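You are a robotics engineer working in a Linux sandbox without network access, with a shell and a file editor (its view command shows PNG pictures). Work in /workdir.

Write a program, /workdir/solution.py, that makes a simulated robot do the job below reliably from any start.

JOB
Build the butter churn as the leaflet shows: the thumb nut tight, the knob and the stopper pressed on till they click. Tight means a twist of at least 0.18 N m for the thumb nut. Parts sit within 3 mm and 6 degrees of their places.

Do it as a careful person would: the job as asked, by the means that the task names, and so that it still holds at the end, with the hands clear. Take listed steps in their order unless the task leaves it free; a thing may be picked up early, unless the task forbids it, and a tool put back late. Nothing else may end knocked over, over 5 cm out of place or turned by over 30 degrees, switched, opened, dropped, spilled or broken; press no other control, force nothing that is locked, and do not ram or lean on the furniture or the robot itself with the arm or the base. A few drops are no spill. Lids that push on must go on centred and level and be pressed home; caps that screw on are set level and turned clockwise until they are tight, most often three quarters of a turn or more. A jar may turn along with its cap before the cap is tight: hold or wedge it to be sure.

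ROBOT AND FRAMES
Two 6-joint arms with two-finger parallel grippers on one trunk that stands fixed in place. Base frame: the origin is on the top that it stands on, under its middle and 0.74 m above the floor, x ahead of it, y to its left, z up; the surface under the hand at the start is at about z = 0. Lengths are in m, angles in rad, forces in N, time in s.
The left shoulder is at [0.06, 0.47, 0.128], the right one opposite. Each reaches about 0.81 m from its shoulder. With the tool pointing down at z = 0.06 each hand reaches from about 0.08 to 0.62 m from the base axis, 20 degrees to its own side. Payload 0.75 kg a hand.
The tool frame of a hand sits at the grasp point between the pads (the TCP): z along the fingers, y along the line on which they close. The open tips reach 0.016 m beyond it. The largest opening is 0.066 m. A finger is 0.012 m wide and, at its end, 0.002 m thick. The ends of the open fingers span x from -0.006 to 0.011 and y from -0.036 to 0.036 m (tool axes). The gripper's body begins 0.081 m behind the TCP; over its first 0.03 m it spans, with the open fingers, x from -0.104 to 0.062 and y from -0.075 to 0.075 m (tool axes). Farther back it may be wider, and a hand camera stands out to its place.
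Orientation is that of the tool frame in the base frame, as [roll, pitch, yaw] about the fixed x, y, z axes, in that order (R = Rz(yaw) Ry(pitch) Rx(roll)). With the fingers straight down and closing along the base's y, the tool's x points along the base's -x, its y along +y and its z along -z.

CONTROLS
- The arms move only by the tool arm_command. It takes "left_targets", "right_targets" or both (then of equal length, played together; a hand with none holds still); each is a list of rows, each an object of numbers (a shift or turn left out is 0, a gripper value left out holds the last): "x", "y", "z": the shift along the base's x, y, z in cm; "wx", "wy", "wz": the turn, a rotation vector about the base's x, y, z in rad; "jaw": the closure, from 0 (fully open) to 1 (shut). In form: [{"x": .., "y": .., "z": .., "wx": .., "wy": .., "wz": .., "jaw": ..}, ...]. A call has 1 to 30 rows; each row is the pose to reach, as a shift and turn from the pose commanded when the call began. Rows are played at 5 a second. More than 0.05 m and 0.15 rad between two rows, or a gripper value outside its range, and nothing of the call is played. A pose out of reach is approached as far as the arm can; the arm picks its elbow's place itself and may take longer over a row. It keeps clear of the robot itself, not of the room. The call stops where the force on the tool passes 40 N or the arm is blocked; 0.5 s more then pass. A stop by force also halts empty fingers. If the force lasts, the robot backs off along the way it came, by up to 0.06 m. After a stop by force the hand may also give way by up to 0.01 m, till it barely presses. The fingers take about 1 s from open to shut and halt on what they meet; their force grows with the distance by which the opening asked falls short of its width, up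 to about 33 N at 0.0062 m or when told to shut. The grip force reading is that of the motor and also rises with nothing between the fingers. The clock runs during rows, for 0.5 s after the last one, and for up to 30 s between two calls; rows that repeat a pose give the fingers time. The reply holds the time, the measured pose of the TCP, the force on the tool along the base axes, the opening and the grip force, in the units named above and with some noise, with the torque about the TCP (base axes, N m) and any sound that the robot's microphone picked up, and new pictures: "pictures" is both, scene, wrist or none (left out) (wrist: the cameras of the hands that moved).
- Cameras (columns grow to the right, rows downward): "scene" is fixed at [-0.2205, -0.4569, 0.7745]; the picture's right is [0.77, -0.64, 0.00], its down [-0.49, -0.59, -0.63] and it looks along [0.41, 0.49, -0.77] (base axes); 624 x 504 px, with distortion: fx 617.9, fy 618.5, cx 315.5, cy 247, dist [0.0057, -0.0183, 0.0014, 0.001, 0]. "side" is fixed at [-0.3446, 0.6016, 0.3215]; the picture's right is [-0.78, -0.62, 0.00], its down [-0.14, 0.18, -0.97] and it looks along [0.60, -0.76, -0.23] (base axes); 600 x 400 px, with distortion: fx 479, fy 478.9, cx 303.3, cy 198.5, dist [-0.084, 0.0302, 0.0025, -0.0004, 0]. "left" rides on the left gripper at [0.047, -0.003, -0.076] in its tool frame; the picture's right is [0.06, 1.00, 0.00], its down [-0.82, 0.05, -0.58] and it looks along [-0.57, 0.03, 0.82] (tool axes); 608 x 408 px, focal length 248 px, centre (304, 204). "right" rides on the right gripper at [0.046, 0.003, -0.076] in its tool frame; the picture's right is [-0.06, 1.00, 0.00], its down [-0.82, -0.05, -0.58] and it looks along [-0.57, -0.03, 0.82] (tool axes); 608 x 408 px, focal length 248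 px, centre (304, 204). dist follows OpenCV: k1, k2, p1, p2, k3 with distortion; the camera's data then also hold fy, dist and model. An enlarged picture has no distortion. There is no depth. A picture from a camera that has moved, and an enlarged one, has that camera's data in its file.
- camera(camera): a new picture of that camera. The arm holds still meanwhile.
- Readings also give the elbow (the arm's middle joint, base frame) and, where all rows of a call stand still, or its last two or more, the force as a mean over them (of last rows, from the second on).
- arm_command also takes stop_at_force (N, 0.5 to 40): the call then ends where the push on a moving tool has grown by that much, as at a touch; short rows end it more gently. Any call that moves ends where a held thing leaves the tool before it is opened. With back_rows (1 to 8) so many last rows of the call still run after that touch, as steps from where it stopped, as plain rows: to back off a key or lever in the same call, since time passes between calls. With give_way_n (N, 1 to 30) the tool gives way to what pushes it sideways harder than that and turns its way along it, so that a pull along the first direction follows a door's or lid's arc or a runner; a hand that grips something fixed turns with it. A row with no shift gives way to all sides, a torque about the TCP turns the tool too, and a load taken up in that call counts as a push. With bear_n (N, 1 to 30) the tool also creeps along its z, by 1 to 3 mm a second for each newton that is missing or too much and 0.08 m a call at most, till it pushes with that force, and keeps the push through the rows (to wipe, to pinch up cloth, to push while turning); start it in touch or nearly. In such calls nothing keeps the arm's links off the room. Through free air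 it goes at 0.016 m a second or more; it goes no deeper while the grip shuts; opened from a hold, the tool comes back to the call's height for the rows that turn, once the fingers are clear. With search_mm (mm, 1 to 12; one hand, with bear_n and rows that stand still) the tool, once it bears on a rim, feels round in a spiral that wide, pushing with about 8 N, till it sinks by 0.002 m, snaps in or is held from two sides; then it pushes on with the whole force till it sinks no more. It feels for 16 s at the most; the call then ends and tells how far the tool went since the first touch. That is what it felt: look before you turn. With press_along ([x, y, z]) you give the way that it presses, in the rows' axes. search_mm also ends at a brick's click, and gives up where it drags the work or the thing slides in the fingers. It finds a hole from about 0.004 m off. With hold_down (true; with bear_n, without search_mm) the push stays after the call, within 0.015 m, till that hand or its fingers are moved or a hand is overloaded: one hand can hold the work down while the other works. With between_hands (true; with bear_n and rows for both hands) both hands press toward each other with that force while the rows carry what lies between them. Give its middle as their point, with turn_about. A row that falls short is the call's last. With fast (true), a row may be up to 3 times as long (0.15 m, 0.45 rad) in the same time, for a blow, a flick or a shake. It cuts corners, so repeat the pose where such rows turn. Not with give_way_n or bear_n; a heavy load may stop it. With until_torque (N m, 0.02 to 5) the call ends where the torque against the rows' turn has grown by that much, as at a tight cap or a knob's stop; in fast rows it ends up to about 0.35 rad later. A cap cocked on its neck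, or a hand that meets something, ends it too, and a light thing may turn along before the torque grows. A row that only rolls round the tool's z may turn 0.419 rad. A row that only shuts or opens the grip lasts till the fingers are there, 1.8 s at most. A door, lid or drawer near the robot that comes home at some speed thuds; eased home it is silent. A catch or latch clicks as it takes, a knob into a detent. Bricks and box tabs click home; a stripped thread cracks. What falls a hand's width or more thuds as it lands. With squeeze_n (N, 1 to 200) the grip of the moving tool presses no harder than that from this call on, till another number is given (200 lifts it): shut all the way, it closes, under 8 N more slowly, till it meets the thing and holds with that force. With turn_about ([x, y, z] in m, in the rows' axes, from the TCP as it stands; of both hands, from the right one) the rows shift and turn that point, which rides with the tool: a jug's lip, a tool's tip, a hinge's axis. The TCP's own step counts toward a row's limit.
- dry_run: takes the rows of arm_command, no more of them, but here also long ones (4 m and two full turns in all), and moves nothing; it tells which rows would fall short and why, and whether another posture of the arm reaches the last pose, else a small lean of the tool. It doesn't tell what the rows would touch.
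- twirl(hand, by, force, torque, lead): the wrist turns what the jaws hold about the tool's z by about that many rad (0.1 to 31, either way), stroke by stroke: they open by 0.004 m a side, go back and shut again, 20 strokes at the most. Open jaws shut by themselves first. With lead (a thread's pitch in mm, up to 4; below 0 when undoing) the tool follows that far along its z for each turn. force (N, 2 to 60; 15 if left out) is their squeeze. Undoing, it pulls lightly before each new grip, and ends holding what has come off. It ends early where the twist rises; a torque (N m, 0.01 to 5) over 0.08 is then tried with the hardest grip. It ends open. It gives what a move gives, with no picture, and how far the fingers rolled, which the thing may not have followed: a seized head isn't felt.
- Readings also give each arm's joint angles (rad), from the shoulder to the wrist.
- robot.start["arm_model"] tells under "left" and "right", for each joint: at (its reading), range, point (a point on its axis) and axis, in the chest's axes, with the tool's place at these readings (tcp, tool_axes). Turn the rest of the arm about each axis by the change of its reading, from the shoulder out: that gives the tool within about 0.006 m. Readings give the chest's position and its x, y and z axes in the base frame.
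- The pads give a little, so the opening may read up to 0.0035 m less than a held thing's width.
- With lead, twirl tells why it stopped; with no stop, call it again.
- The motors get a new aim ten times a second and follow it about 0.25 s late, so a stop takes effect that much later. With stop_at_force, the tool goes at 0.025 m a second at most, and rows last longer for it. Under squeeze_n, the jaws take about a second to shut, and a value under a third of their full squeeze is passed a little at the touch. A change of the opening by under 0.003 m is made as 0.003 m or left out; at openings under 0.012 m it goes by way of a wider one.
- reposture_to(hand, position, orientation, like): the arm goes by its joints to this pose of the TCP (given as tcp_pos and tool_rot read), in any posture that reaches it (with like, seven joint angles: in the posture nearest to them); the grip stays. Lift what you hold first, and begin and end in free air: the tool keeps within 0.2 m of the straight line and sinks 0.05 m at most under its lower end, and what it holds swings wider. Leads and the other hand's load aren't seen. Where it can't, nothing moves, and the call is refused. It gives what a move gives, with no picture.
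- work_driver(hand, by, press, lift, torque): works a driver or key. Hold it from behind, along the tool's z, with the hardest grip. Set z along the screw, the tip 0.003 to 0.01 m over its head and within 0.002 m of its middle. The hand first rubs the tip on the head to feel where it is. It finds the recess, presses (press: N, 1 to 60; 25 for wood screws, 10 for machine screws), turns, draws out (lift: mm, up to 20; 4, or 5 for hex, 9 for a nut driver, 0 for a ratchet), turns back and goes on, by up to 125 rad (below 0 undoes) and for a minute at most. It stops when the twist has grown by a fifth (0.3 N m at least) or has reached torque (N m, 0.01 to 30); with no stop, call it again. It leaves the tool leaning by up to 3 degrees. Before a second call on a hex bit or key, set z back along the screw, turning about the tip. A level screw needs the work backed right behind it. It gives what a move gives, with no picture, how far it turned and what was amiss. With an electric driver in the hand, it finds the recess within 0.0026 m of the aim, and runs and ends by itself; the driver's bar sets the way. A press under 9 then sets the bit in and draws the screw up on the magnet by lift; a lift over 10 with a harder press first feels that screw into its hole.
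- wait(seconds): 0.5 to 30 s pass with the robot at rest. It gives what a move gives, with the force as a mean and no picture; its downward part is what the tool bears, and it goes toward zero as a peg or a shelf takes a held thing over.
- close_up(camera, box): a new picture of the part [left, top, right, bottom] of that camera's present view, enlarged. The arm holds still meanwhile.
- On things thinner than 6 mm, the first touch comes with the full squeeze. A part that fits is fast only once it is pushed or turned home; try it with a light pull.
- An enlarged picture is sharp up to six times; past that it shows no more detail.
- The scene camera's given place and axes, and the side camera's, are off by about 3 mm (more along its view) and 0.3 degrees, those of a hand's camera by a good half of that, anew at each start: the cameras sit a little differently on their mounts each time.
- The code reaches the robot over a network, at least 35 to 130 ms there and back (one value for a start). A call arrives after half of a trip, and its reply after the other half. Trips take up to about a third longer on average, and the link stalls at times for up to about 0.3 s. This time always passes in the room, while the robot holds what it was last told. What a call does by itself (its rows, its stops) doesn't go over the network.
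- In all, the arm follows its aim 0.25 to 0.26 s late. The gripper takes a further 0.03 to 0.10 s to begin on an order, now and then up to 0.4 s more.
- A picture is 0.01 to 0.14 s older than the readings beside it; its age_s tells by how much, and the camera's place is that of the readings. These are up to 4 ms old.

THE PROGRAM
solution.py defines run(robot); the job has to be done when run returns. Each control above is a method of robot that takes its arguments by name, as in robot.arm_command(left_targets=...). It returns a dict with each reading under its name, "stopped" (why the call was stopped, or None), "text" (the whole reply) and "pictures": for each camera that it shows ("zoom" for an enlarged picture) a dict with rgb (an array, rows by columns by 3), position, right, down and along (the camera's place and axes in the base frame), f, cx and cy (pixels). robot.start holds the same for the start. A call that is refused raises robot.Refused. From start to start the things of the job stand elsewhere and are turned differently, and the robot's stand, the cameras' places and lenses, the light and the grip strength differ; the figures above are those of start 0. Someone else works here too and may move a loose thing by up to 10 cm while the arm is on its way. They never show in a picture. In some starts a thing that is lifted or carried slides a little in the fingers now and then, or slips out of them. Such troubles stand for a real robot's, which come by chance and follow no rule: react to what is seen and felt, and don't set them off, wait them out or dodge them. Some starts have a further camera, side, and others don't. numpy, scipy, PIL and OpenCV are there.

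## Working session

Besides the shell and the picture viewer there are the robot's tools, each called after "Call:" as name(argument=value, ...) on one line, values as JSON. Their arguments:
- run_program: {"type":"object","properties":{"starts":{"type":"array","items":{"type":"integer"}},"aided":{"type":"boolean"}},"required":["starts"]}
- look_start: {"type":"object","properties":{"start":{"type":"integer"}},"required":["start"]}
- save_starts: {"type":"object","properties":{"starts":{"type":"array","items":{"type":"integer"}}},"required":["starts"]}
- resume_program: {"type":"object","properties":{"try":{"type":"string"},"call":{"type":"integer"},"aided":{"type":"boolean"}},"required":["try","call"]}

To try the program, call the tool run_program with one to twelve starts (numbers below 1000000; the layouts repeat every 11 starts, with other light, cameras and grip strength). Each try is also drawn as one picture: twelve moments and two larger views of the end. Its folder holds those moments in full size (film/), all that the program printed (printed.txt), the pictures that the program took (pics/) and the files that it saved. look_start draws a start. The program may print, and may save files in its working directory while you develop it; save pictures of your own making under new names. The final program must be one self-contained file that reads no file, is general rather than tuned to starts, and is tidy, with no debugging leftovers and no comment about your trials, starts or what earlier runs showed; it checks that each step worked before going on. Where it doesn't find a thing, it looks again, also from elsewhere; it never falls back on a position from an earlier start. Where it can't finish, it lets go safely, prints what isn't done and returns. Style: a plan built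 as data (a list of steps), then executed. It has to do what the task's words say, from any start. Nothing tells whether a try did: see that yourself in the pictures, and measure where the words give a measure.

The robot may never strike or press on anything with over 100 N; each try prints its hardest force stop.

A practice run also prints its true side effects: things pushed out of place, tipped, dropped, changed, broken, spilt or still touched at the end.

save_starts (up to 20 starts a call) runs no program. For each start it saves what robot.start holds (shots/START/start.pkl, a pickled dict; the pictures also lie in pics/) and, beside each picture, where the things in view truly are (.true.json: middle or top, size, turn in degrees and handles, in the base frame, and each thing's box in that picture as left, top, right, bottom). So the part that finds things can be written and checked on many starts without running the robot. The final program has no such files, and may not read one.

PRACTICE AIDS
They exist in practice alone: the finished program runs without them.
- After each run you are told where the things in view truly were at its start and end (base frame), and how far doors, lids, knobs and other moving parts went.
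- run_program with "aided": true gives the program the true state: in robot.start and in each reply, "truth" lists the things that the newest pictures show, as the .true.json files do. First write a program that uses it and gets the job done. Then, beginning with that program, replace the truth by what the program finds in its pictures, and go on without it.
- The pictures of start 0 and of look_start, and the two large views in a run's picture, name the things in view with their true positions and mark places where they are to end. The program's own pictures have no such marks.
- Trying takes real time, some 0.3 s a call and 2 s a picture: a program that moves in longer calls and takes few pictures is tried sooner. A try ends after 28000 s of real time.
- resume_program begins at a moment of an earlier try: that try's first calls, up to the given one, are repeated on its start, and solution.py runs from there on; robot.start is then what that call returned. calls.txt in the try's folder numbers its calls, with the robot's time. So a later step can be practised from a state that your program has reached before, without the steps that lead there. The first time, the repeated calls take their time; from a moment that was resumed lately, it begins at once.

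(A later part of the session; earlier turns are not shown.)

```bash
cd /workdir && wc -l src/* && cat src/g_plan.py
```

```text
   83 src/a_head.py
  259 src/b_arm.py
  122 src/c_shapes.py
   49 src/d_parts.py
  254 src/e_vision.py
  134 src/f_hand.py
  106 src/g_plan.py
  227 src/h_bench.py
  643 src/i_build.py
 1877 total


# ---------------------------------------------------------------- the plan (lengths in mm, angles in degrees)

@dataclass(frozen=True)
class Grip:
    """How a part is taken: the height of the fingertips over its foot, its width there, the leans and sways of the
    hand in order of choice, and, if they matter, the hand's possible yaws and its best one from the part's heading."""
    tips: float
    width: float
    leans: tuple = (18, 24, 12, 6, 0, -10)
    yaws: tuple = ()
    facing: float = None
    sways: tuple = (0,)
    squeeze: float = 20
    pad: float = 2.5


@dataclass(frozen=True)
class Survey:
    """A hand finds parts, the plainest first, from lookouts that are given as x and the distance to its own side."""
    hand: str
    parts: tuple
    lookouts: tuple
    kind = "survey"


@dataclass(frozen=True)
class Shift:
    """The pot is slid by its rim, if need be, to within the x and y where both hands reach it well."""
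    hand: str
    low: tuple
    high: tuple
    kind = "shift"


@dataclass(frozen=True)
class Gate:
    """A close fit: the part that sets its place, the height at which it begins, how well a part has to be centred on
    it and how deep it goes before it counts as in. If the held part hides much of the guide, the stack is followed
    by a landmark, and the guide itself only if enough of it peeps out."""
    guide: str
    height: float
    tolerance: float = 0.8
    depth: float = 3.5
    landmark: str = None
    peeps: bool = False


@dataclass(frozen=True)
class Step:
    """A part goes through its gates to a seat with its foot at a height over the table, radius from the guide's axis.
    It is let go drop above that. key is its angle to the shaft's flats, heading the way it had best point.
    To see the stack, the hand first stands ahead of it or beside it."""
    part: str
    hand: str
    grip: Grip
    foot: float
    gates: tuple
    radius: float = 0.0
    drop: float = 1.0
    key: float = None
    heading: float = None
    ahead: float = 25.0
    beside: float = 0.0
    kind: str = "set"


ACROSS_FLATS = tuple(range(30, 360, 60))
DASHER = Grip(15.5, 26.2, yaws=ACROSS_FLATS)
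CRANK = Grip(4, 24, (18, 24, 12, 6, 0), (-20, -10, 0, 10, 20), 5, (0, 5, 9, -5, -9))
SHOULDER = Gate("shaft", 145)
STUD = Gate("shaft", 174, 0.6, landmark="lid")
PIN = Gate("crank", 168.5, depth=6.5, landmark="lid", peeps=True)
TRAY_LOOKOUTS = ((150, 240), (250, 280), (190, 150), (200, 360), (280, 130), (270, 380))
POT_LOOKOUTS = ((200, 50), (230, 130), (230, -40), (290, 40), (170, 170))
TRAYS = {"left": Survey("left", ("lid", "lower dasher", "upper dasher", "stopper"), TRAY_LOOKOUTS),
         "right": Survey("right", ("nut", "crank", "bush", "spacer", "knob", "shaft", "washer"), TRAY_LOOKOUTS)}
RECENTRE_POT = Shift("right", (186, -74), (240, 3))

PLAN = [
    TRAYS["left"],
    Survey("right", ("pot",), POT_LOOKOUTS),
    TRAYS["right"],
    Shift("right", (193, -66), (232, -5)),
    Step("shaft", "right", Grip(100, 12, (0, 5, 10), ACROSS_FLATS, squeeze=33), 20, (Gate("pot", 37),), drop=0, ahead=0),
    RECENTRE_POT,
    Step("lower dasher", "left", DASHER, 42.5, (SHOULDER,), drop=35, key=0, ahead=45),
    Step("spacer", "right", Grip(4, 24), 66.5, (SHOULDER,), drop=22),
    Step("upper dasher", "left", DASHER, 80.5, (SHOULDER,), drop=3, key=0, ahead=45),
    Step("lid", "left", Grip(19.5, 34, (20, 25, 15), tuple(range(0, 360, 10)), 50), 107.5,
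         (Gate("shaft", 145, 1.5), Gate("pot", 115.6, 1.0, landmark="shaft")), heading=25, ahead=0, beside=125),
    Step("bush", "right", Grip(13, 30), 123.7, (SHOULDER, Gate("lid", 135.5))),
    Step("stopper", "left", Grip(14, 24), 114.5, (Gate("lid", 124.5),), radius=34.6, drop=2, kind="press"),
    Step("crank", "right", CRANK, 145, (Gate("shaft", 156),), key=30),
    Step("washer", "right", Grip(-2, 22, squeeze=33), 157, (replace(STUD, peeps=True),), drop=8),
    Step("nut", "right", Grip(5.5, 28.8, (0,), pad=0.5), 160, (STUD,), kind="screw"),
    Step("knob", "right", Grip(14, 23), 155, (PIN,), radius=55, drop=4, kind="press"),
]

# The heights at which the parts stand at first, and the radius and height of the holders that some stand on.
FEET = {"pot": 0, "shaft": 4, "lower dasher": 4, "spacer": 4, "upper dasher": 4, "lid": 4, "bush": 4, "stopper": 4,
        "crank": 4, "washer": 14, "nut": 4, "knob": 4}
HOLDERS = {"shaft": (17, 22), "washer": (8, 17)}
LOOKOUT_HEIGHT = 225
REST = (200, 300, 240)
```

```bash
cd /workdir && cat src/i_build.py
```

```text
# ---------------------------------------------------------------- carrying out the steps

TIP_REACH = 16 * MM
TIP = UP * TIP_REACH
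TRIES = 6


class Task:
    """One step of the plan as it is carried out. After a setback it recovers and is performed again."""

    def __init__(self, bench, step, part="pot"):
        self.bench, self.step = bench, step
        self.hand, self.thing = bench.hands[step.hand], bench.things[part]

    def choose(self, options, spared, opening=None):
        """The cheapest choice of (cost, choice, poses) whose poses the hand reaches, clear of all but the spared."""
        hand, ranked = self.hand, []
        for cost, choice, goals in options:
            path = [hand.solve(goal, margin=0.02) for goal in goals]
            if all(joints is not None for joints in path):
                gap = self.bench.gaps(hand, path, spared, opening).min()
                if gap > -8 * MM:
                    ranked.append((cost + max(12 - gap / MM, 0) / 3 + max(map(hand.strain, path)), choice, goals))
        for spare, (_, choice, goals) in itertools.product((8 * MM, 0), sorted(ranked, key=lambda option: option[0])[:12]):
            with suppress(Setback):
                path = self.bench.route(hand, goals[0], opening)
                if hand.permits(path + hand.line(shifted(goals[-1], -UP * spare), 20 * MM, path[-1])):
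                    return choice
        raise Setback(f"no pose of the {hand.side} hand suits the {self.thing.name}")

    def align(self, aim, point, watch, tolerance, above=0.0):
        """Moves, looks and corrects till a point of the tool is in line with where the aim has it, and so far above."""
        hand = self.hand

        def error():
            return apply(aim(), point()) + UP * above - apply(hand.pose, point())

        for _ in range(3):
            tilt = np.linalg.norm(turn_vector(aim()[:3, :3] @ hand.pose[:3, :3].T)[:2])
            far_off = tilt > 1.8 * DEG or np.linalg.norm(error()[:2]) > 4 * MM or abs(error()[2]) > 7 * MM
            if far_off and hand.solve(shifted(aim(), UP * above), hand.joints) is not None:
                hand.move(shifted(aim(), UP * above), 10 * MM)
            for _ in range(2):
                if abs(error()[2]) > 1.5 * MM:
                    hand.dip(-error()[2])
            hand.trim(point(), aim(), 0.65 * tolerance)
            watch()
            if np.linalg.norm(hand.miss(point(), aim())[:2]) < tolerance and abs(error()[2]) < 2.5 * MM:
                return

    def rise(self):
        """Takes the fingertips, and what they hold, straight up to over all that stands near them."""
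        hand, tips = self.hand, apply(self.hand.pose, TIP)
        near = [top[2] for top, radius in self.bench.columns() if np.linalg.norm((top - tips)[:2]) < radius + 60 * MM]
        level = max(near + [40 * MM]) + 12 * MM
        lowest = min(tips[2], hand.held.pose[2, 3] if hand.held else np.inf)
        if lowest < level - 3 * MM:
            try:
                hand.move(shifted(hand.pose, UP * (level - lowest)), 12 * MM, learn=False)
            except Setback:
                hand.dip(lowest - level, learn=False)

    def recover(self):
        self.rise()

    def abandon(self):
        self.recover()


class Surveying(Task):
    def perform(self):
        self.bench.survey(self.step)


class Shifting(Task):
    OPENING = 28 * MM

    def pinch(self, angle, side, lean, shift):
        rotation = hand_rotation(angle + side * 90 * DEG, lean)
        tips = self.thing.centre + turn(UP * angle)[:, 0] * self.thing.shape.face_radii.mean() - UP * 14 * MM + shift
        return pose(tips - rotation @ [3 * MM, 0, TIP_REACH], rotation)

    def way(self, margin):
        """The shift that brings the pot so far inside its limits."""
        place, low, high = self.thing.centre[:2], np.array(self.step.low) * MM, np.array(self.step.high) * MM
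        return np.r_[np.where((place < low) | (place > high), np.clip(place, low + margin, high - margin) - place, 0), 0]

    def slide(self):
        bench, hand, pot = self.bench, self.hand, self.thing
        way, options = self.way(10 * MM), []
        for choice in itertools.product(np.arange(0, 360, 30) * DEG, (1, -1), (0, 12 * DEG)):
            goals = [self.pinch(*choice, shift) for shift in (UP * 80 * MM, 0, way)]
            options.append((2 * abs(unit(way) @ goals[0][:3, 0]) + 0.3 * abs(yaw_of(goals[0])) + choice[2], choice, goals))
        choice = self.choose(options, bench.stack, self.OPENING)
        bench.travel(hand, self.pinch(*choice, UP * 80 * MM), self.OPENING)
        expected = pot.centre
        if not bench.sight(hand, pot, 20 * MM) or np.linalg.norm(pot.centre - expected) > 15 * MM:
            return
        hand.move(self.pinch(*choice, 0), 12 * MM)
        hand.grip(0, 25)
        if hand.opening < 6 * MM:
            hand.move(shifted(hand.pose, way), 4 * MM, learn=False)
            bench.shift_with(pot, Snapshot(hand), shifted(pot.pose, way))
            pot.stay += 1
        hand.grip(self.OPENING)
        hand.move(shifted(hand.pose, UP * 80 * MM), 15 * MM)

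    def perform(self):
        if self.thing.frame is None:
            self.bench.find_churn(self.hand)
        for _ in range(3):
            if self.way(0).any():
                self.bench.rest(self.bench.other(self.hand))
                self.slide()
                self.bench.find_churn(self.hand)

    def recover(self):
        self.hand.grip(self.OPENING)
        self.rise()


class Setting(Task):
    """Takes a part and sets it on its seat."""

    def __init__(self, bench, step):
        super().__init__(bench, step, step.part)
        self.grip, self.opening = step.grip, (step.grip.width + 16) * MM
        self.gate = step.gates[0]
        self.stance = self.home = None
        self.tried = []
        self.angle = self.held_score = self.setbacks = 0
        self.touching = False

    @property
    def guide(self):
        return self.bench.things[self.gate.guide]

    # ------------------------------------------------------------ taking

    def grasp(self, lift, stance=None):
        yaw, lean, sway = stance or self.stance
        placed = self.thing.pose
        rotation = hand_rotation(yaw + (heading(placed) if self.grip.yaws else 0), lean, sway)
        tips = apply(placed, UP * (self.grip.tips * MM + lift))
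        return pose(tips - rotation @ [self.grip.pad * MM, 0, TIP_REACH], rotation)

    def choose_stance(self, lift):
        grip, options = self.grip, []
        for yaw, lean, sway in itertools.product(grip.yaws or range(-120, 121, 20), grip.leans, grip.sways):
            stance = (yaw * DEG, lean * DEG, sway * DEG)
            goals = [self.grasp(height, stance) for height in (lift, 0)]
            twist = yaw_of(goals[0]) if grip.facing is None else wrap((yaw - grip.facing) * DEG)
            tried = sum(abs(wrap(stance[0] - old, np.pi)) < 25 * DEG for old in self.tried)
            options.append((0.5 * grip.leans.index(lean) + 0.1 * abs(sway) + abs(twist) + 2 * tried, stance, goals))
        self.stance = self.choose(options, [self.thing] + self.bench.under(self.thing.centre), self.opening)

    def hover_over_part(self, lift):
        """Brings the open hand over the part, wherever it now is."""
        bench, hand, thing = self.bench, self.hand, self.thing
        for _ in range(3):
            if thing.frame is None:
                bench.survey(TRAYS[hand.side])
            if thing.frame is None and not bench.search(hand, [thing], POT_LOOKOUTS):
                break
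            self.choose_stance(lift)
            bench.travel(hand, self.grasp(lift), self.opening)
            expected = thing.centre
            if not bench.sight(hand, thing, 20 * MM, np.pi if thing.shape.radius < 20 * MM else 20 * DEG):
                thing.frame = None
            elif np.linalg.norm(thing.centre - expected) < 25 * MM:
                return
        raise Setback(f"the {thing.name} isn't found")

    def watch_part(self):
        view = self.hand.look(self.thing.surroundings(8 * MM, max(self.thing.shape.face[2] - 70 * MM, 0)))
        if not self.bench.see(view, self.thing, 5 * MM, 3 * MM, 1.5 * DEG, 6 * DEG):
            raise Setback(f"the {self.thing.name} is no longer under the hand")

    def is_gripped(self):
        return -5.5 * MM < self.hand.opening - self.grip.width * MM < 2.5 * MM

    def take(self):
        bench, hand, thing, grip = self.bench, self.hand, self.thing, self.grip
        over = thing.shape.height - grip.tips * MM + 5 * MM
        self.hover_over_part(over + 25 * MM)
        self.tried.append(self.stance[0])
        for lift, tolerance in ((over, 2.5 * MM), (0, 1.2 * MM)):
            self.align(lambda: self.grasp(lift), lambda: TIP, self.watch_part, tolerance)
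        stood, on_stack = thing.pose, bench.under(thing.centre)
        self.home = self.home if on_stack else stood
        hand.grip(0, grip.squeeze)
        if not self.is_gripped():
            raise Setback(f"the fingers missed the {thing.name}")
        hand.held, self.held_score, self.touching, self.setbacks = thing, 1.0, False, 0
        thing.place(hand, stood)
        thing.local = shifted(thing.local, [0, -apply(thing.local, UP * grip.tips * MM)[1], 0])
        hand.move(shifted(hand.pose, UP * 40 * MM), 10 * MM)
        self.watch_held(hand.look(thing.surroundings(6 * MM)))
        if thing.name in HOLDERS:
            radius, height = np.array(HOLDERS[thing.name]) * MM
            bench.holders.setdefault(thing.name, (np.r_[stood[:2, 3], height], radius))
        if on_stack:
            self.rise()

    def slips(self):
        """The poses to which the part may have slid or tipped in the fingers, and how much better each has to fit."""
        thing, pads = self.thing, self.hand.pose @ pose(0.75 * TIP)
        for drop in np.arange(0, min(thing.shape.height - self.grip.tips * MM, 30 * MM), 5 * MM):
            yield shifted(thing.pose, -UP * drop), 0.02
        for axis in np.array([(1, 0, 0), (-1, 0, 0), (0, 1, 0), (0, -1, 0)]):
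            yield pads @ pose(rotation=turn(axis * 10 * DEG)) @ inverse(pads) @ thing.pose, 0.05

    def watch_held(self, view):
        """Finds how the part sits in the fingers."""
        bench, thing = self.bench, self.thing
        if not self.is_gripped():
            raise Setback(f"the {thing.name} has slipped out")
        fit = bench.match(view, thing, thing.pose, 1.5 * MM, 1.5 * MM, 0.7 * DEG, 3 * DEG)
        if fit.score < 0.9 * self.held_score:
            for guess, margin in self.slips():
                slipped = bench.match(view, thing, guess, 6 * MM, 8 * MM, 6 * DEG, 20 * DEG)
                fit = slipped if slipped.score > fit.score + margin else fit
        if not bench.holds_up(thing, fit) and fit.score < 0.75 * self.held_score:
            raise Setback(f"the {thing.name} isn't seen in the fingers")
        self.held_score = fit.score
        thing.place(self.hand, view.frame.pose @ fit.pose)

    # ------------------------------------------------------------ building in

    def seat(self, height, angle=None):
        """The part's pose with its foot at a height over the table, in line with its guide."""
        angle = self.angle if angle is None else angle
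        if self.step.key is not None:
            angle += heading(self.bench.things["shaft"].pose) + self.step.key * DEG
        return pose(apply(self.guide.pose, [self.step.radius * MM, 0, height - self.guide.foot]), turn(UP * angle))

    def carry(self, height, angle=None):
        return self.seat(height, angle) @ inverse(self.thing.local)

    def height(self):
        """How high the part's foot is over the table."""
        return self.thing.pose[2, 3] - self.guide.pose[2, 3] + self.guide.foot

    def stand_off(self, angle):
        goal = self.carry(self.bench.top + 22 * MM, angle)
        if self.step.beside:
            goal = self.carry(self.bench.top + 22 * MM, angle - yaw_of(goal))
            return shifted(goal, [0, self.step.beside * MM * (1 if self.hand.side == "left" else -1), 0])
        return shifted(goal, turn(UP * yaw_of(goal))[:, 0] * self.step.ahead * MM)

    def choose_angle(self):
        step, options = self.step, []
        for angle in np.arange(0, 360, 15 if step.key is None else 60) * DEG:
            goals = [self.stand_off(angle), self.carry(self.bench.top, angle), self.carry((step.foot + step.drop) * MM, angle)]
            cost = abs(yaw_of(goals[1])) if step.heading is None else abs(wrap(angle - step.heading * DEG))
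            options.append((cost, angle, goals[bool(step.beside):]))
        self.angle = self.choose(options, self.bench.under(self.seat(self.bench.top)[:3, 3]))

    def inspect_stack(self, guide):
        """Looks at the pot or its lid, then closer at a guide on its axis; tells whether they are where they were."""
        bench, hand, base = self.bench, self.hand, self.bench.base
        if not bench.sight(hand, base, 25 * MM, 0.0 if bench.things["stopper"] in bench.stack else 15 * DEG):
            return False
        if guide is base:
            return True
        guide.place(base.frame, pose(base.pose[:3, 3] + UP * (guide.foot - base.foot), turn(UP * heading(guide.pose))))
        lowest = max(guide.shape.height - (55 if base.name == "pot" else 30) * MM, 0)
        view = hand.look(guide.surroundings(18 * MM if base.name == "pot" else 8 * MM, lowest))
        span = 8 * MM if base.name == "pot" else 3 * MM
        return bench.see(view, guide, span, 1.5 * MM, 0.7 * DEG, np.pi, alone=True)

    def hover_over_stack(self):
        bench, hand = self.bench, self.hand
        self.gate, self.touching = self.step.gates[0], False
        for _ in range(3):
            self.choose_angle()
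            bench.travel(hand, self.stand_off(self.angle))
            expected = bench.base.centre
            if not self.inspect_stack(self.guide):
                bench.find_churn(hand)
            elif np.linalg.norm(bench.base.centre - expected) < 25 * MM:
                self.choose_angle()
                return
        raise Setback("the churn isn't where it is looked for")

    def watch_both(self):
        """Sees the held part and the gate's landmark in one view. Once they may touch, that may be pushed or hidden."""
        thing, landmark = self.thing, self.bench.things[self.gate.landmark or self.gate.guide]
        circle = disc(np.clip(thing.shape.radius + 8 * MM, 20 * MM, 30 * MM))
        points = apply(thing.pose, [(x, y, z) for x, y in circle for z in (-20 * MM, min(thing.shape.height, 35 * MM))])
        if len(landmark.shape.face_radii):
            points = np.vstack([points, landmark.surroundings(2 * MM, landmark.shape.face[2])])
        view = self.hand.look(points)
        self.watch_held(view)
        alone, spin = self.touching and landmark.hinge is not None, 0.0 if landmark.name == "lid" else 4 * DEG
        seen = any(self.bench.see(view, landmark, span, 1 * MM, 0.5 * DEG, spin, alone) for span in (3.5 * MM, 8 * MM))
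        if not (seen or self.touching or self.bench.see(view, self.bench.base, 8 * MM, 1 * MM, 0.5 * DEG)):
< truncated 15 characters >se Setback(f"the {landmark.name} isn't seen under the {thing.name}")
        if self.gate.peeps:
            self.bench.see(view, self.guide, 2 * MM, 1 * MM, 0.5 * DEG, 12 * DEG, alone=True)

    def line_up(self, height, tolerance, above):
        self.align(lambda: self.carry(height), lambda: self.thing.local[:3, 3], self.watch_both, tolerance, above)

    def rub(self, size, fading, count):
        """Leans on the part a little and stirs it round."""
        self.hand.shake(self.hand.command + 0.006 * np.eye(6)[1], size, 60 * DEG, fading, count)

    def pass_gate(self, gate):
        """Sets the part in line, pushes it gently into the fit, and rubs it round on the rim if it doesn't go in."""
        inside, self.gate = (gate.height - gate.depth) * MM, gate
        for attempt in range(4):
            self.line_up(gate.height * MM, gate.tolerance * MM, 4 * MM)
            self.hand.dip(self.height() - inside + 4.5 * MM, learn=False)
            if (attempt or self.height() > inside - 0.5 * MM) and self.is_gripped():
                self.rub(0.018 + 0.006 * attempt, 0.96, 18)
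            self.watch_both()
            beside = np.linalg.norm((self.thing.pose - self.seat(inside))[:2, 3])
            if self.height() < inside and beside < 5 * MM and self.thing.is_level:
                return
        raise Setback(f"the {self.thing.name} doesn't go in")

    def lower(self, height):
        """Takes the part down to a height, and on the way into the middle of the churn if it is on a leaning shaft."""
        guide = self.guide
        if guide.hinge is not None:
            lean = (self.bench.base.centre - guide.centre) * [1, 1, 0]
            guide.place(guide.frame, tipped(guide.pose, guide.hinge, guide.shape.face, lean))
        for level in (max(self.height() - 10 * MM, height), height):
            if self.height() > level + 1.5 * MM:
                self.hand.move(self.carry(level), 8 * MM, learn=False)
        for slack in (2.5 * MM, 4 * MM, 5 * MM, 5 * MM):
            if self.height() < height + slack:
                return
            self.hand.dip(3 * MM, learn=False)
            self.rub(0.018, 0.9, 9)
        raise Setback(f"the {self.thing.name} sticks on its way down")

    def release(self, height):
        """Opens the fingers; from now on the part belongs to the stack, with its foot at this height."""
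        bench, hand, thing = self.bench, self.hand, self.thing
        hand.grip((self.grip.width + 10) * MM)
        hand.held = None
        thing.foot = self.step.foot * MM
        thing.place(Snapshot(hand), self.seat(height))
        thing.stay += 1
        bench.stack.append(thing)
        bench.things["shaft"].hinge = None if bench.things["bush"] in bench.stack else UP * 9 * MM

    def put_on(self):
        self.lower((self.step.foot + self.step.drop) * MM)
        self.release(self.step.foot * MM)

    def unstack(self):
        """Counts the part as loose again, so that it is taken anew."""
        self.bench.stack.remove(self.thing)
        self.thing.foot = self.thing.pose[2, 3]

    def fasten(self):
        """A part that is merely set only has to be down on its seat."""
        self.check_seat(7.5 * MM)

    def look_at_seat(self):
        """Finds the part on the stack; tells how far from its seat it is."""
        thing = self.thing
        self.rise()
        view = self.hand.look(thing.surroundings(10 * MM, max(thing.shape.face[2] - 70 * MM, 0)))
        expected = thing.pose
        for lift in (0, 8 * MM, 16 * MM):
            thing.place(view.frame, shifted(expected, UP * lift))
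            if self.bench.see(view, thing, 8 * MM, 6 * MM, 3 * DEG, 10 * DEG, alone=True):
                return (thing.pose - self.seat(thing.foot))[:3, 3]
        thing.place(view.frame, expected)
        if self.setbacks > 1:
            self.unstack()
            self.count_as_lost()
        raise Setback(f"the {thing.name} isn't seen on the churn")

    def check_seat(self, leeway):
        """A part that is beside its seat, canted or more than the leeway over it has to be taken anew."""
        error = self.look_at_seat()
        if np.linalg.norm(error[:2]) > 10 * MM or error[2] > leeway or not self.thing.is_level:
            self.unstack()
            raise Setback(f"the {self.thing.name} isn't down on its seat")

    def perform(self):
        """Goes on from wherever the part is: loose, in the hand or on the stack."""
        bench = self.bench
        if self.thing not in bench.stack:
            bench.rest(bench.other(self.hand))
            if bench.base.frame is None:
                bench.find_churn(self.hand)
            if not self.hand.held:
                self.take()
            self.hover_over_stack()
            self.line_up(bench.top + 7 * MM, 1.5 * MM, 0.0)
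            self.touching = True
            for gate in self.step.gates:
                self.pass_gate(gate)
            self.put_on()
        self.fasten()
        self.withdraw()

    def withdraw(self):
        self.rise()

    def put_back(self):
        hand, goal = self.hand, self.home @ inverse(self.thing.local)
        self.bench.travel(hand, shifted(goal, UP * 40 * MM))
        hand.move(shifted(goal, UP * MM), 8 * MM)
        hand.grip(self.opening)
        hand.held = None
        self.count_as_lost()
        self.rise()

    def count_as_lost(self):
        self.thing.frame, self.thing.foot = None, FEET[self.thing.name] * MM

    def recover(self):
        """Gets the hand clear. A part that fails again is taken anew, or looked for elsewhere if it isn't on the stack."""
        bench, hand, thing = self.bench, self.hand, self.thing
        self.setbacks += 1
        if hand.held:
            hand.call("wait", seconds=1)
        if hand.held and not self.is_gripped():
            if self.touching:
                self.release(self.step.foot * MM)
            else:
                hand.held = None
                self.count_as_lost()
        if not hand.held and hand.opening > 2 * MM:
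            hand.grip(max(hand.opening, (self.grip.width + 10) * MM))
        self.withdraw()
        if hand.held and bench.base.name == "pot":
            Shifting(bench, replace(RECENTRE_POT, hand=bench.other(hand).side)).perform()
        if hand.held and self.setbacks > 1 and thing.name not in HOLDERS:
            self.put_back()
        if thing in bench.stack:
            bench.find_churn(hand)
            if thing is not bench.base and self.inspect_stack(self.guide):
                thing.place(self.guide.frame, self.seat(self.height()))

    def abandon(self):
        with suppress(Setback):
            self.recover()
        if self.hand.held:
            self.put_back()


class Pressing(Setting):
    """Sets a part into its fit and presses it home with the shut fingers."""

    FORCES = (10, 14, 18, 21, 24, 27, 30)

    def __init__(self, bench, step):
        super().__init__(bench, step)
        bench.link.sounds.clear()

    def has_clicked(self):
        return any(word in sound for sound in self.bench.link.sounds for word in ("snap", "click"))

    def put_on(self):
        self.release(self.height())

    def fingertips_on(self, stance, lift):
        rotation = hand_rotation(*stance)
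        return pose(apply(self.thing.pose, UP * (self.thing.shape.height + lift)) - rotation @ TIP, rotation)

    def fasten(self):
        hand, options = self.hand, []
        if self.has_clicked():
            return
        self.check_seat(14 * MM)
        for twist, lean in itertools.product(np.array([0, -20, 20, -40, 40]) * DEG, np.array([6, 12, 18, 24]) * DEG):
            stance = (yaw_of(hand.pose) + twist, lean)
            options.append((5 * lean + abs(twist), stance, [self.fingertips_on(stance, lift) for lift in (35 * MM, 0)]))
        stance = self.choose(options, [self.thing, self.guide], 0.0)
        self.bench.travel(hand, self.fingertips_on(stance, 35 * MM), 0.0)
        hand.grip(0, 33)
        self.align(lambda: self.fingertips_on(stance, 7 * MM), lambda: TIP, lambda: None, 1 * MM)
        hand.dip(7 * MM, learn=False)
        for force in self.FORCES:
            if not self.has_clicked():
                hand.send([hand.command] * 10, bear_n=force, press_along=[0, 0, -1])
        hand.dip(-45 * MM, learn=False)
        hand.forget_command()
        self.rise()
        hand.grip(45 * MM)
        if not self.has_clicked():
            raise Setback(f"the {self.thing.name} hasn't clicked")
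        self.thing.place(Snapshot(hand), self.seat(self.thing.foot))


class Blocker:
    """The shut fingers of a free hand stand in the crank's way, so that the shaft can't turn with the nut."""

    RADIUS, HEIGHT = 36 * MM, 151 * MM

    def __init__(self, bench, hand):
        self.bench, self.hand = bench, hand
        self.centre = self.angle = None
        self.near = False

    def stance(self, out, rise=0.0, lean=78 * DEG):
        rotation = hand_rotation(self.angle, lean)
        tips = np.r_[self.centre[:2], self.HEIGHT + rise] + turn(UP * self.angle)[:, 0] * (self.RADIUS + out)
        return pose(tips - rotation @ [3 * MM, 0, TIP_REACH], rotation)

    def go_in(self):
        bench, hand = self.bench, self.hand
        crank = heading(bench.things["crank"].pose)
        self.angle = next(angle for angle in np.array([80, 90, 70, 60, 100, 50]) * DEG if abs(wrap(angle - crank)) > 24 * DEG)
        self.centre = bench.base.centre
        bench.travel(hand, self.stance(118 * MM, 40 * MM, 20 * DEG), 0.0)
        self.near = True
        hand.move(self.stance(58 * MM, 15 * MM))
        for out in (30 * MM, 0):
            self.centre = bench.glance(hand)
            hand.move(self.stance(out), 8 * MM)

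    def go_out(self):
        if self.near:
            self.hand.move(self.stance(58 * MM, 15 * MM), 12 * MM)
            self.hand.move(self.stance(118 * MM, 40 * MM, 20 * DEG))
            self.near = False
            self.bench.rest(self.hand)


class Screwing(Setting):
    """Sets the nut on its thread and turns it by half turns, and near its seat by short strokes in which the fingers
    close across the blocker's push. Then it turns the freed crank on, by the nut, to where its pin is easy to reach."""

    TORQUE, WRIST_FRICTION, STIFFNESS, WINDUP = 0.28, 0.05, 0.17, 16 * DEG
    STROKES, CRANK_HEADING = 36, -35 * DEG

    def __init__(self, bench, step):
        super().__init__(bench, step)
        self.blocker = Blocker(bench, bench.other(self.hand))
        self.tight, self.twist = False, 0.0

    def put_on(self):
        self.hand.dip(3 * MM, -90 * DEG - yaw_of(self.hand.pose), learn=False, until_torque=self.TORQUE)
        self.release(self.height())

    def regrip(self):
        rotation = hand_rotation(yaw_of(self.hand.pose))
        return pose(np.r_[self.thing.centre[:2], self.seat((self.step.foot + 7) * MM)[2, 3]] - rotation @ TIP, rotation)

    def watch_nut(self):
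        base = self.bench.base
        view = self.hand.look(base.surroundings(2 * MM, base.shape.face[2]))
        any(self.bench.see(view, base, span, 1.5 * MM, 0.5 * DEG) for span in (8 * MM, 25 * MM))
        if not self.bench.see(view, self.thing, 3 * MM, 4 * MM, 1 * DEG, alone=True):
            raise Setback("the nut isn't seen on the shaft")

    def stroke(self, angle, middle=0.0):
        """Grips the nut anew and turns it, through a middle yaw, and notes the twist that it bears at the end."""
        hand = self.hand
        hand.dip(-2 * MM, middle - angle / 2 - yaw_of(hand.pose), learn=False)
        self.watch_nut()
        if np.linalg.norm(hand.miss(TIP, self.regrip())[:2]) > 1.5 * MM or abs((self.regrip() - hand.pose)[2, 3]) > 2.5 * MM:
            self.align(self.regrip, lambda: TIP, self.watch_nut, 1.5 * MM)
        hand.grip(0, 200)
        if not self.is_gripped():
            raise Setback("the fingers missed the nut")
        turned = hand.dip(2 * MM, angle, learn=False, until_torque=self.TORQUE * (1 if angle < 0 else 1.5))
        self.twist = hand.read("wrist_torque")[2] - self.WRIST_FRICTION if turned else self.TORQUE
        if not self.is_gripped():
            raise Setback("the nut has slipped out of the fingers")
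        hand.grip(self.opening)

    def tighten(self):
        """Turns the nut till it clearly bears, then on by the angle that the full torque asks. If it bears before
        it is down on the washer, it is eased off again."""
        for _ in range(self.STROKES):
            bearing = self.twist > 0.4 * self.TORQUE
            missing = (self.TORQUE - self.twist) / self.STIFFNESS + self.WINDUP
            if bearing or self.height() < (self.step.foot + 2.2) * MM:
                self.stroke(-np.clip(missing, 26 * DEG, 70 * DEG), 90 * DEG)
            else:
                self.stroke(-np.pi)
            if bearing and self.twist > 0.7 * self.TORQUE:
                if self.height() < (self.step.foot + 3) * MM:
                    return
                self.stroke(np.pi)
        raise Setback("the nut doesn't get tight")

    def fasten(self):
        hand, crank = self.hand, self.bench.things["crank"]
        if self.tight:
            return
        if np.linalg.norm((self.regrip() - hand.pose)[:3, 3]) > 15 * MM:
            self.bench.travel(hand, shifted(self.regrip(), UP * 25 * MM), self.opening)
            self.align(self.regrip, lambda: TIP, self.watch_nut, 2.5 * MM, 25 * MM)
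        self.blocker.go_in()
        self.tighten()
        self.tight = True
        self.blocker.go_out()
        self.stroke(self.CRANK_HEADING - self.blocker.angle - 15 * DEG)
        crank.place(crank.frame, spun(crank.pose, self.CRANK_HEADING - heading(crank.pose)))

    def withdraw(self):
        self.rise()
        self.hand.dip(0, -yaw_of(self.hand.pose))
        self.blocker.go_out()

    def recover(self):
        super().recover()
        if self.thing in self.bench.stack:
            self.inspect_stack(self.bench.things["crank"])


TASKS = {"survey": Surveying, "shift": Shifting, "set": Setting, "press": Pressing, "screw": Screwing}


def carry_out(task):
    """Tries a task till it is done; gives the last setback if it can't be."""
    for attempt in range(1, TRIES + 1):
        try:
            return task.perform()
        except Setback as setback:
            with suppress(Setback):
                task.recover() if attempt < TRIES else task.abandon()
            if attempt == TRIES:
                return setback


def execute(bench, plan):
    for index, step in enumerate(plan):
        setback = carry_out(TASKS[step.kind](bench, step))
        if setback and isinstance(step, Step):
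            left = [later.part for later in plan[index:] if isinstance(later, Step)]
            print(f"Not done: {', '.join(left)} ({setback}).")
            break
    for hand in bench.hands.values():
        with suppress(Setback):
            bench.rest(hand)


def run(robot):
    execute(Bench(robot), PLAN)
```

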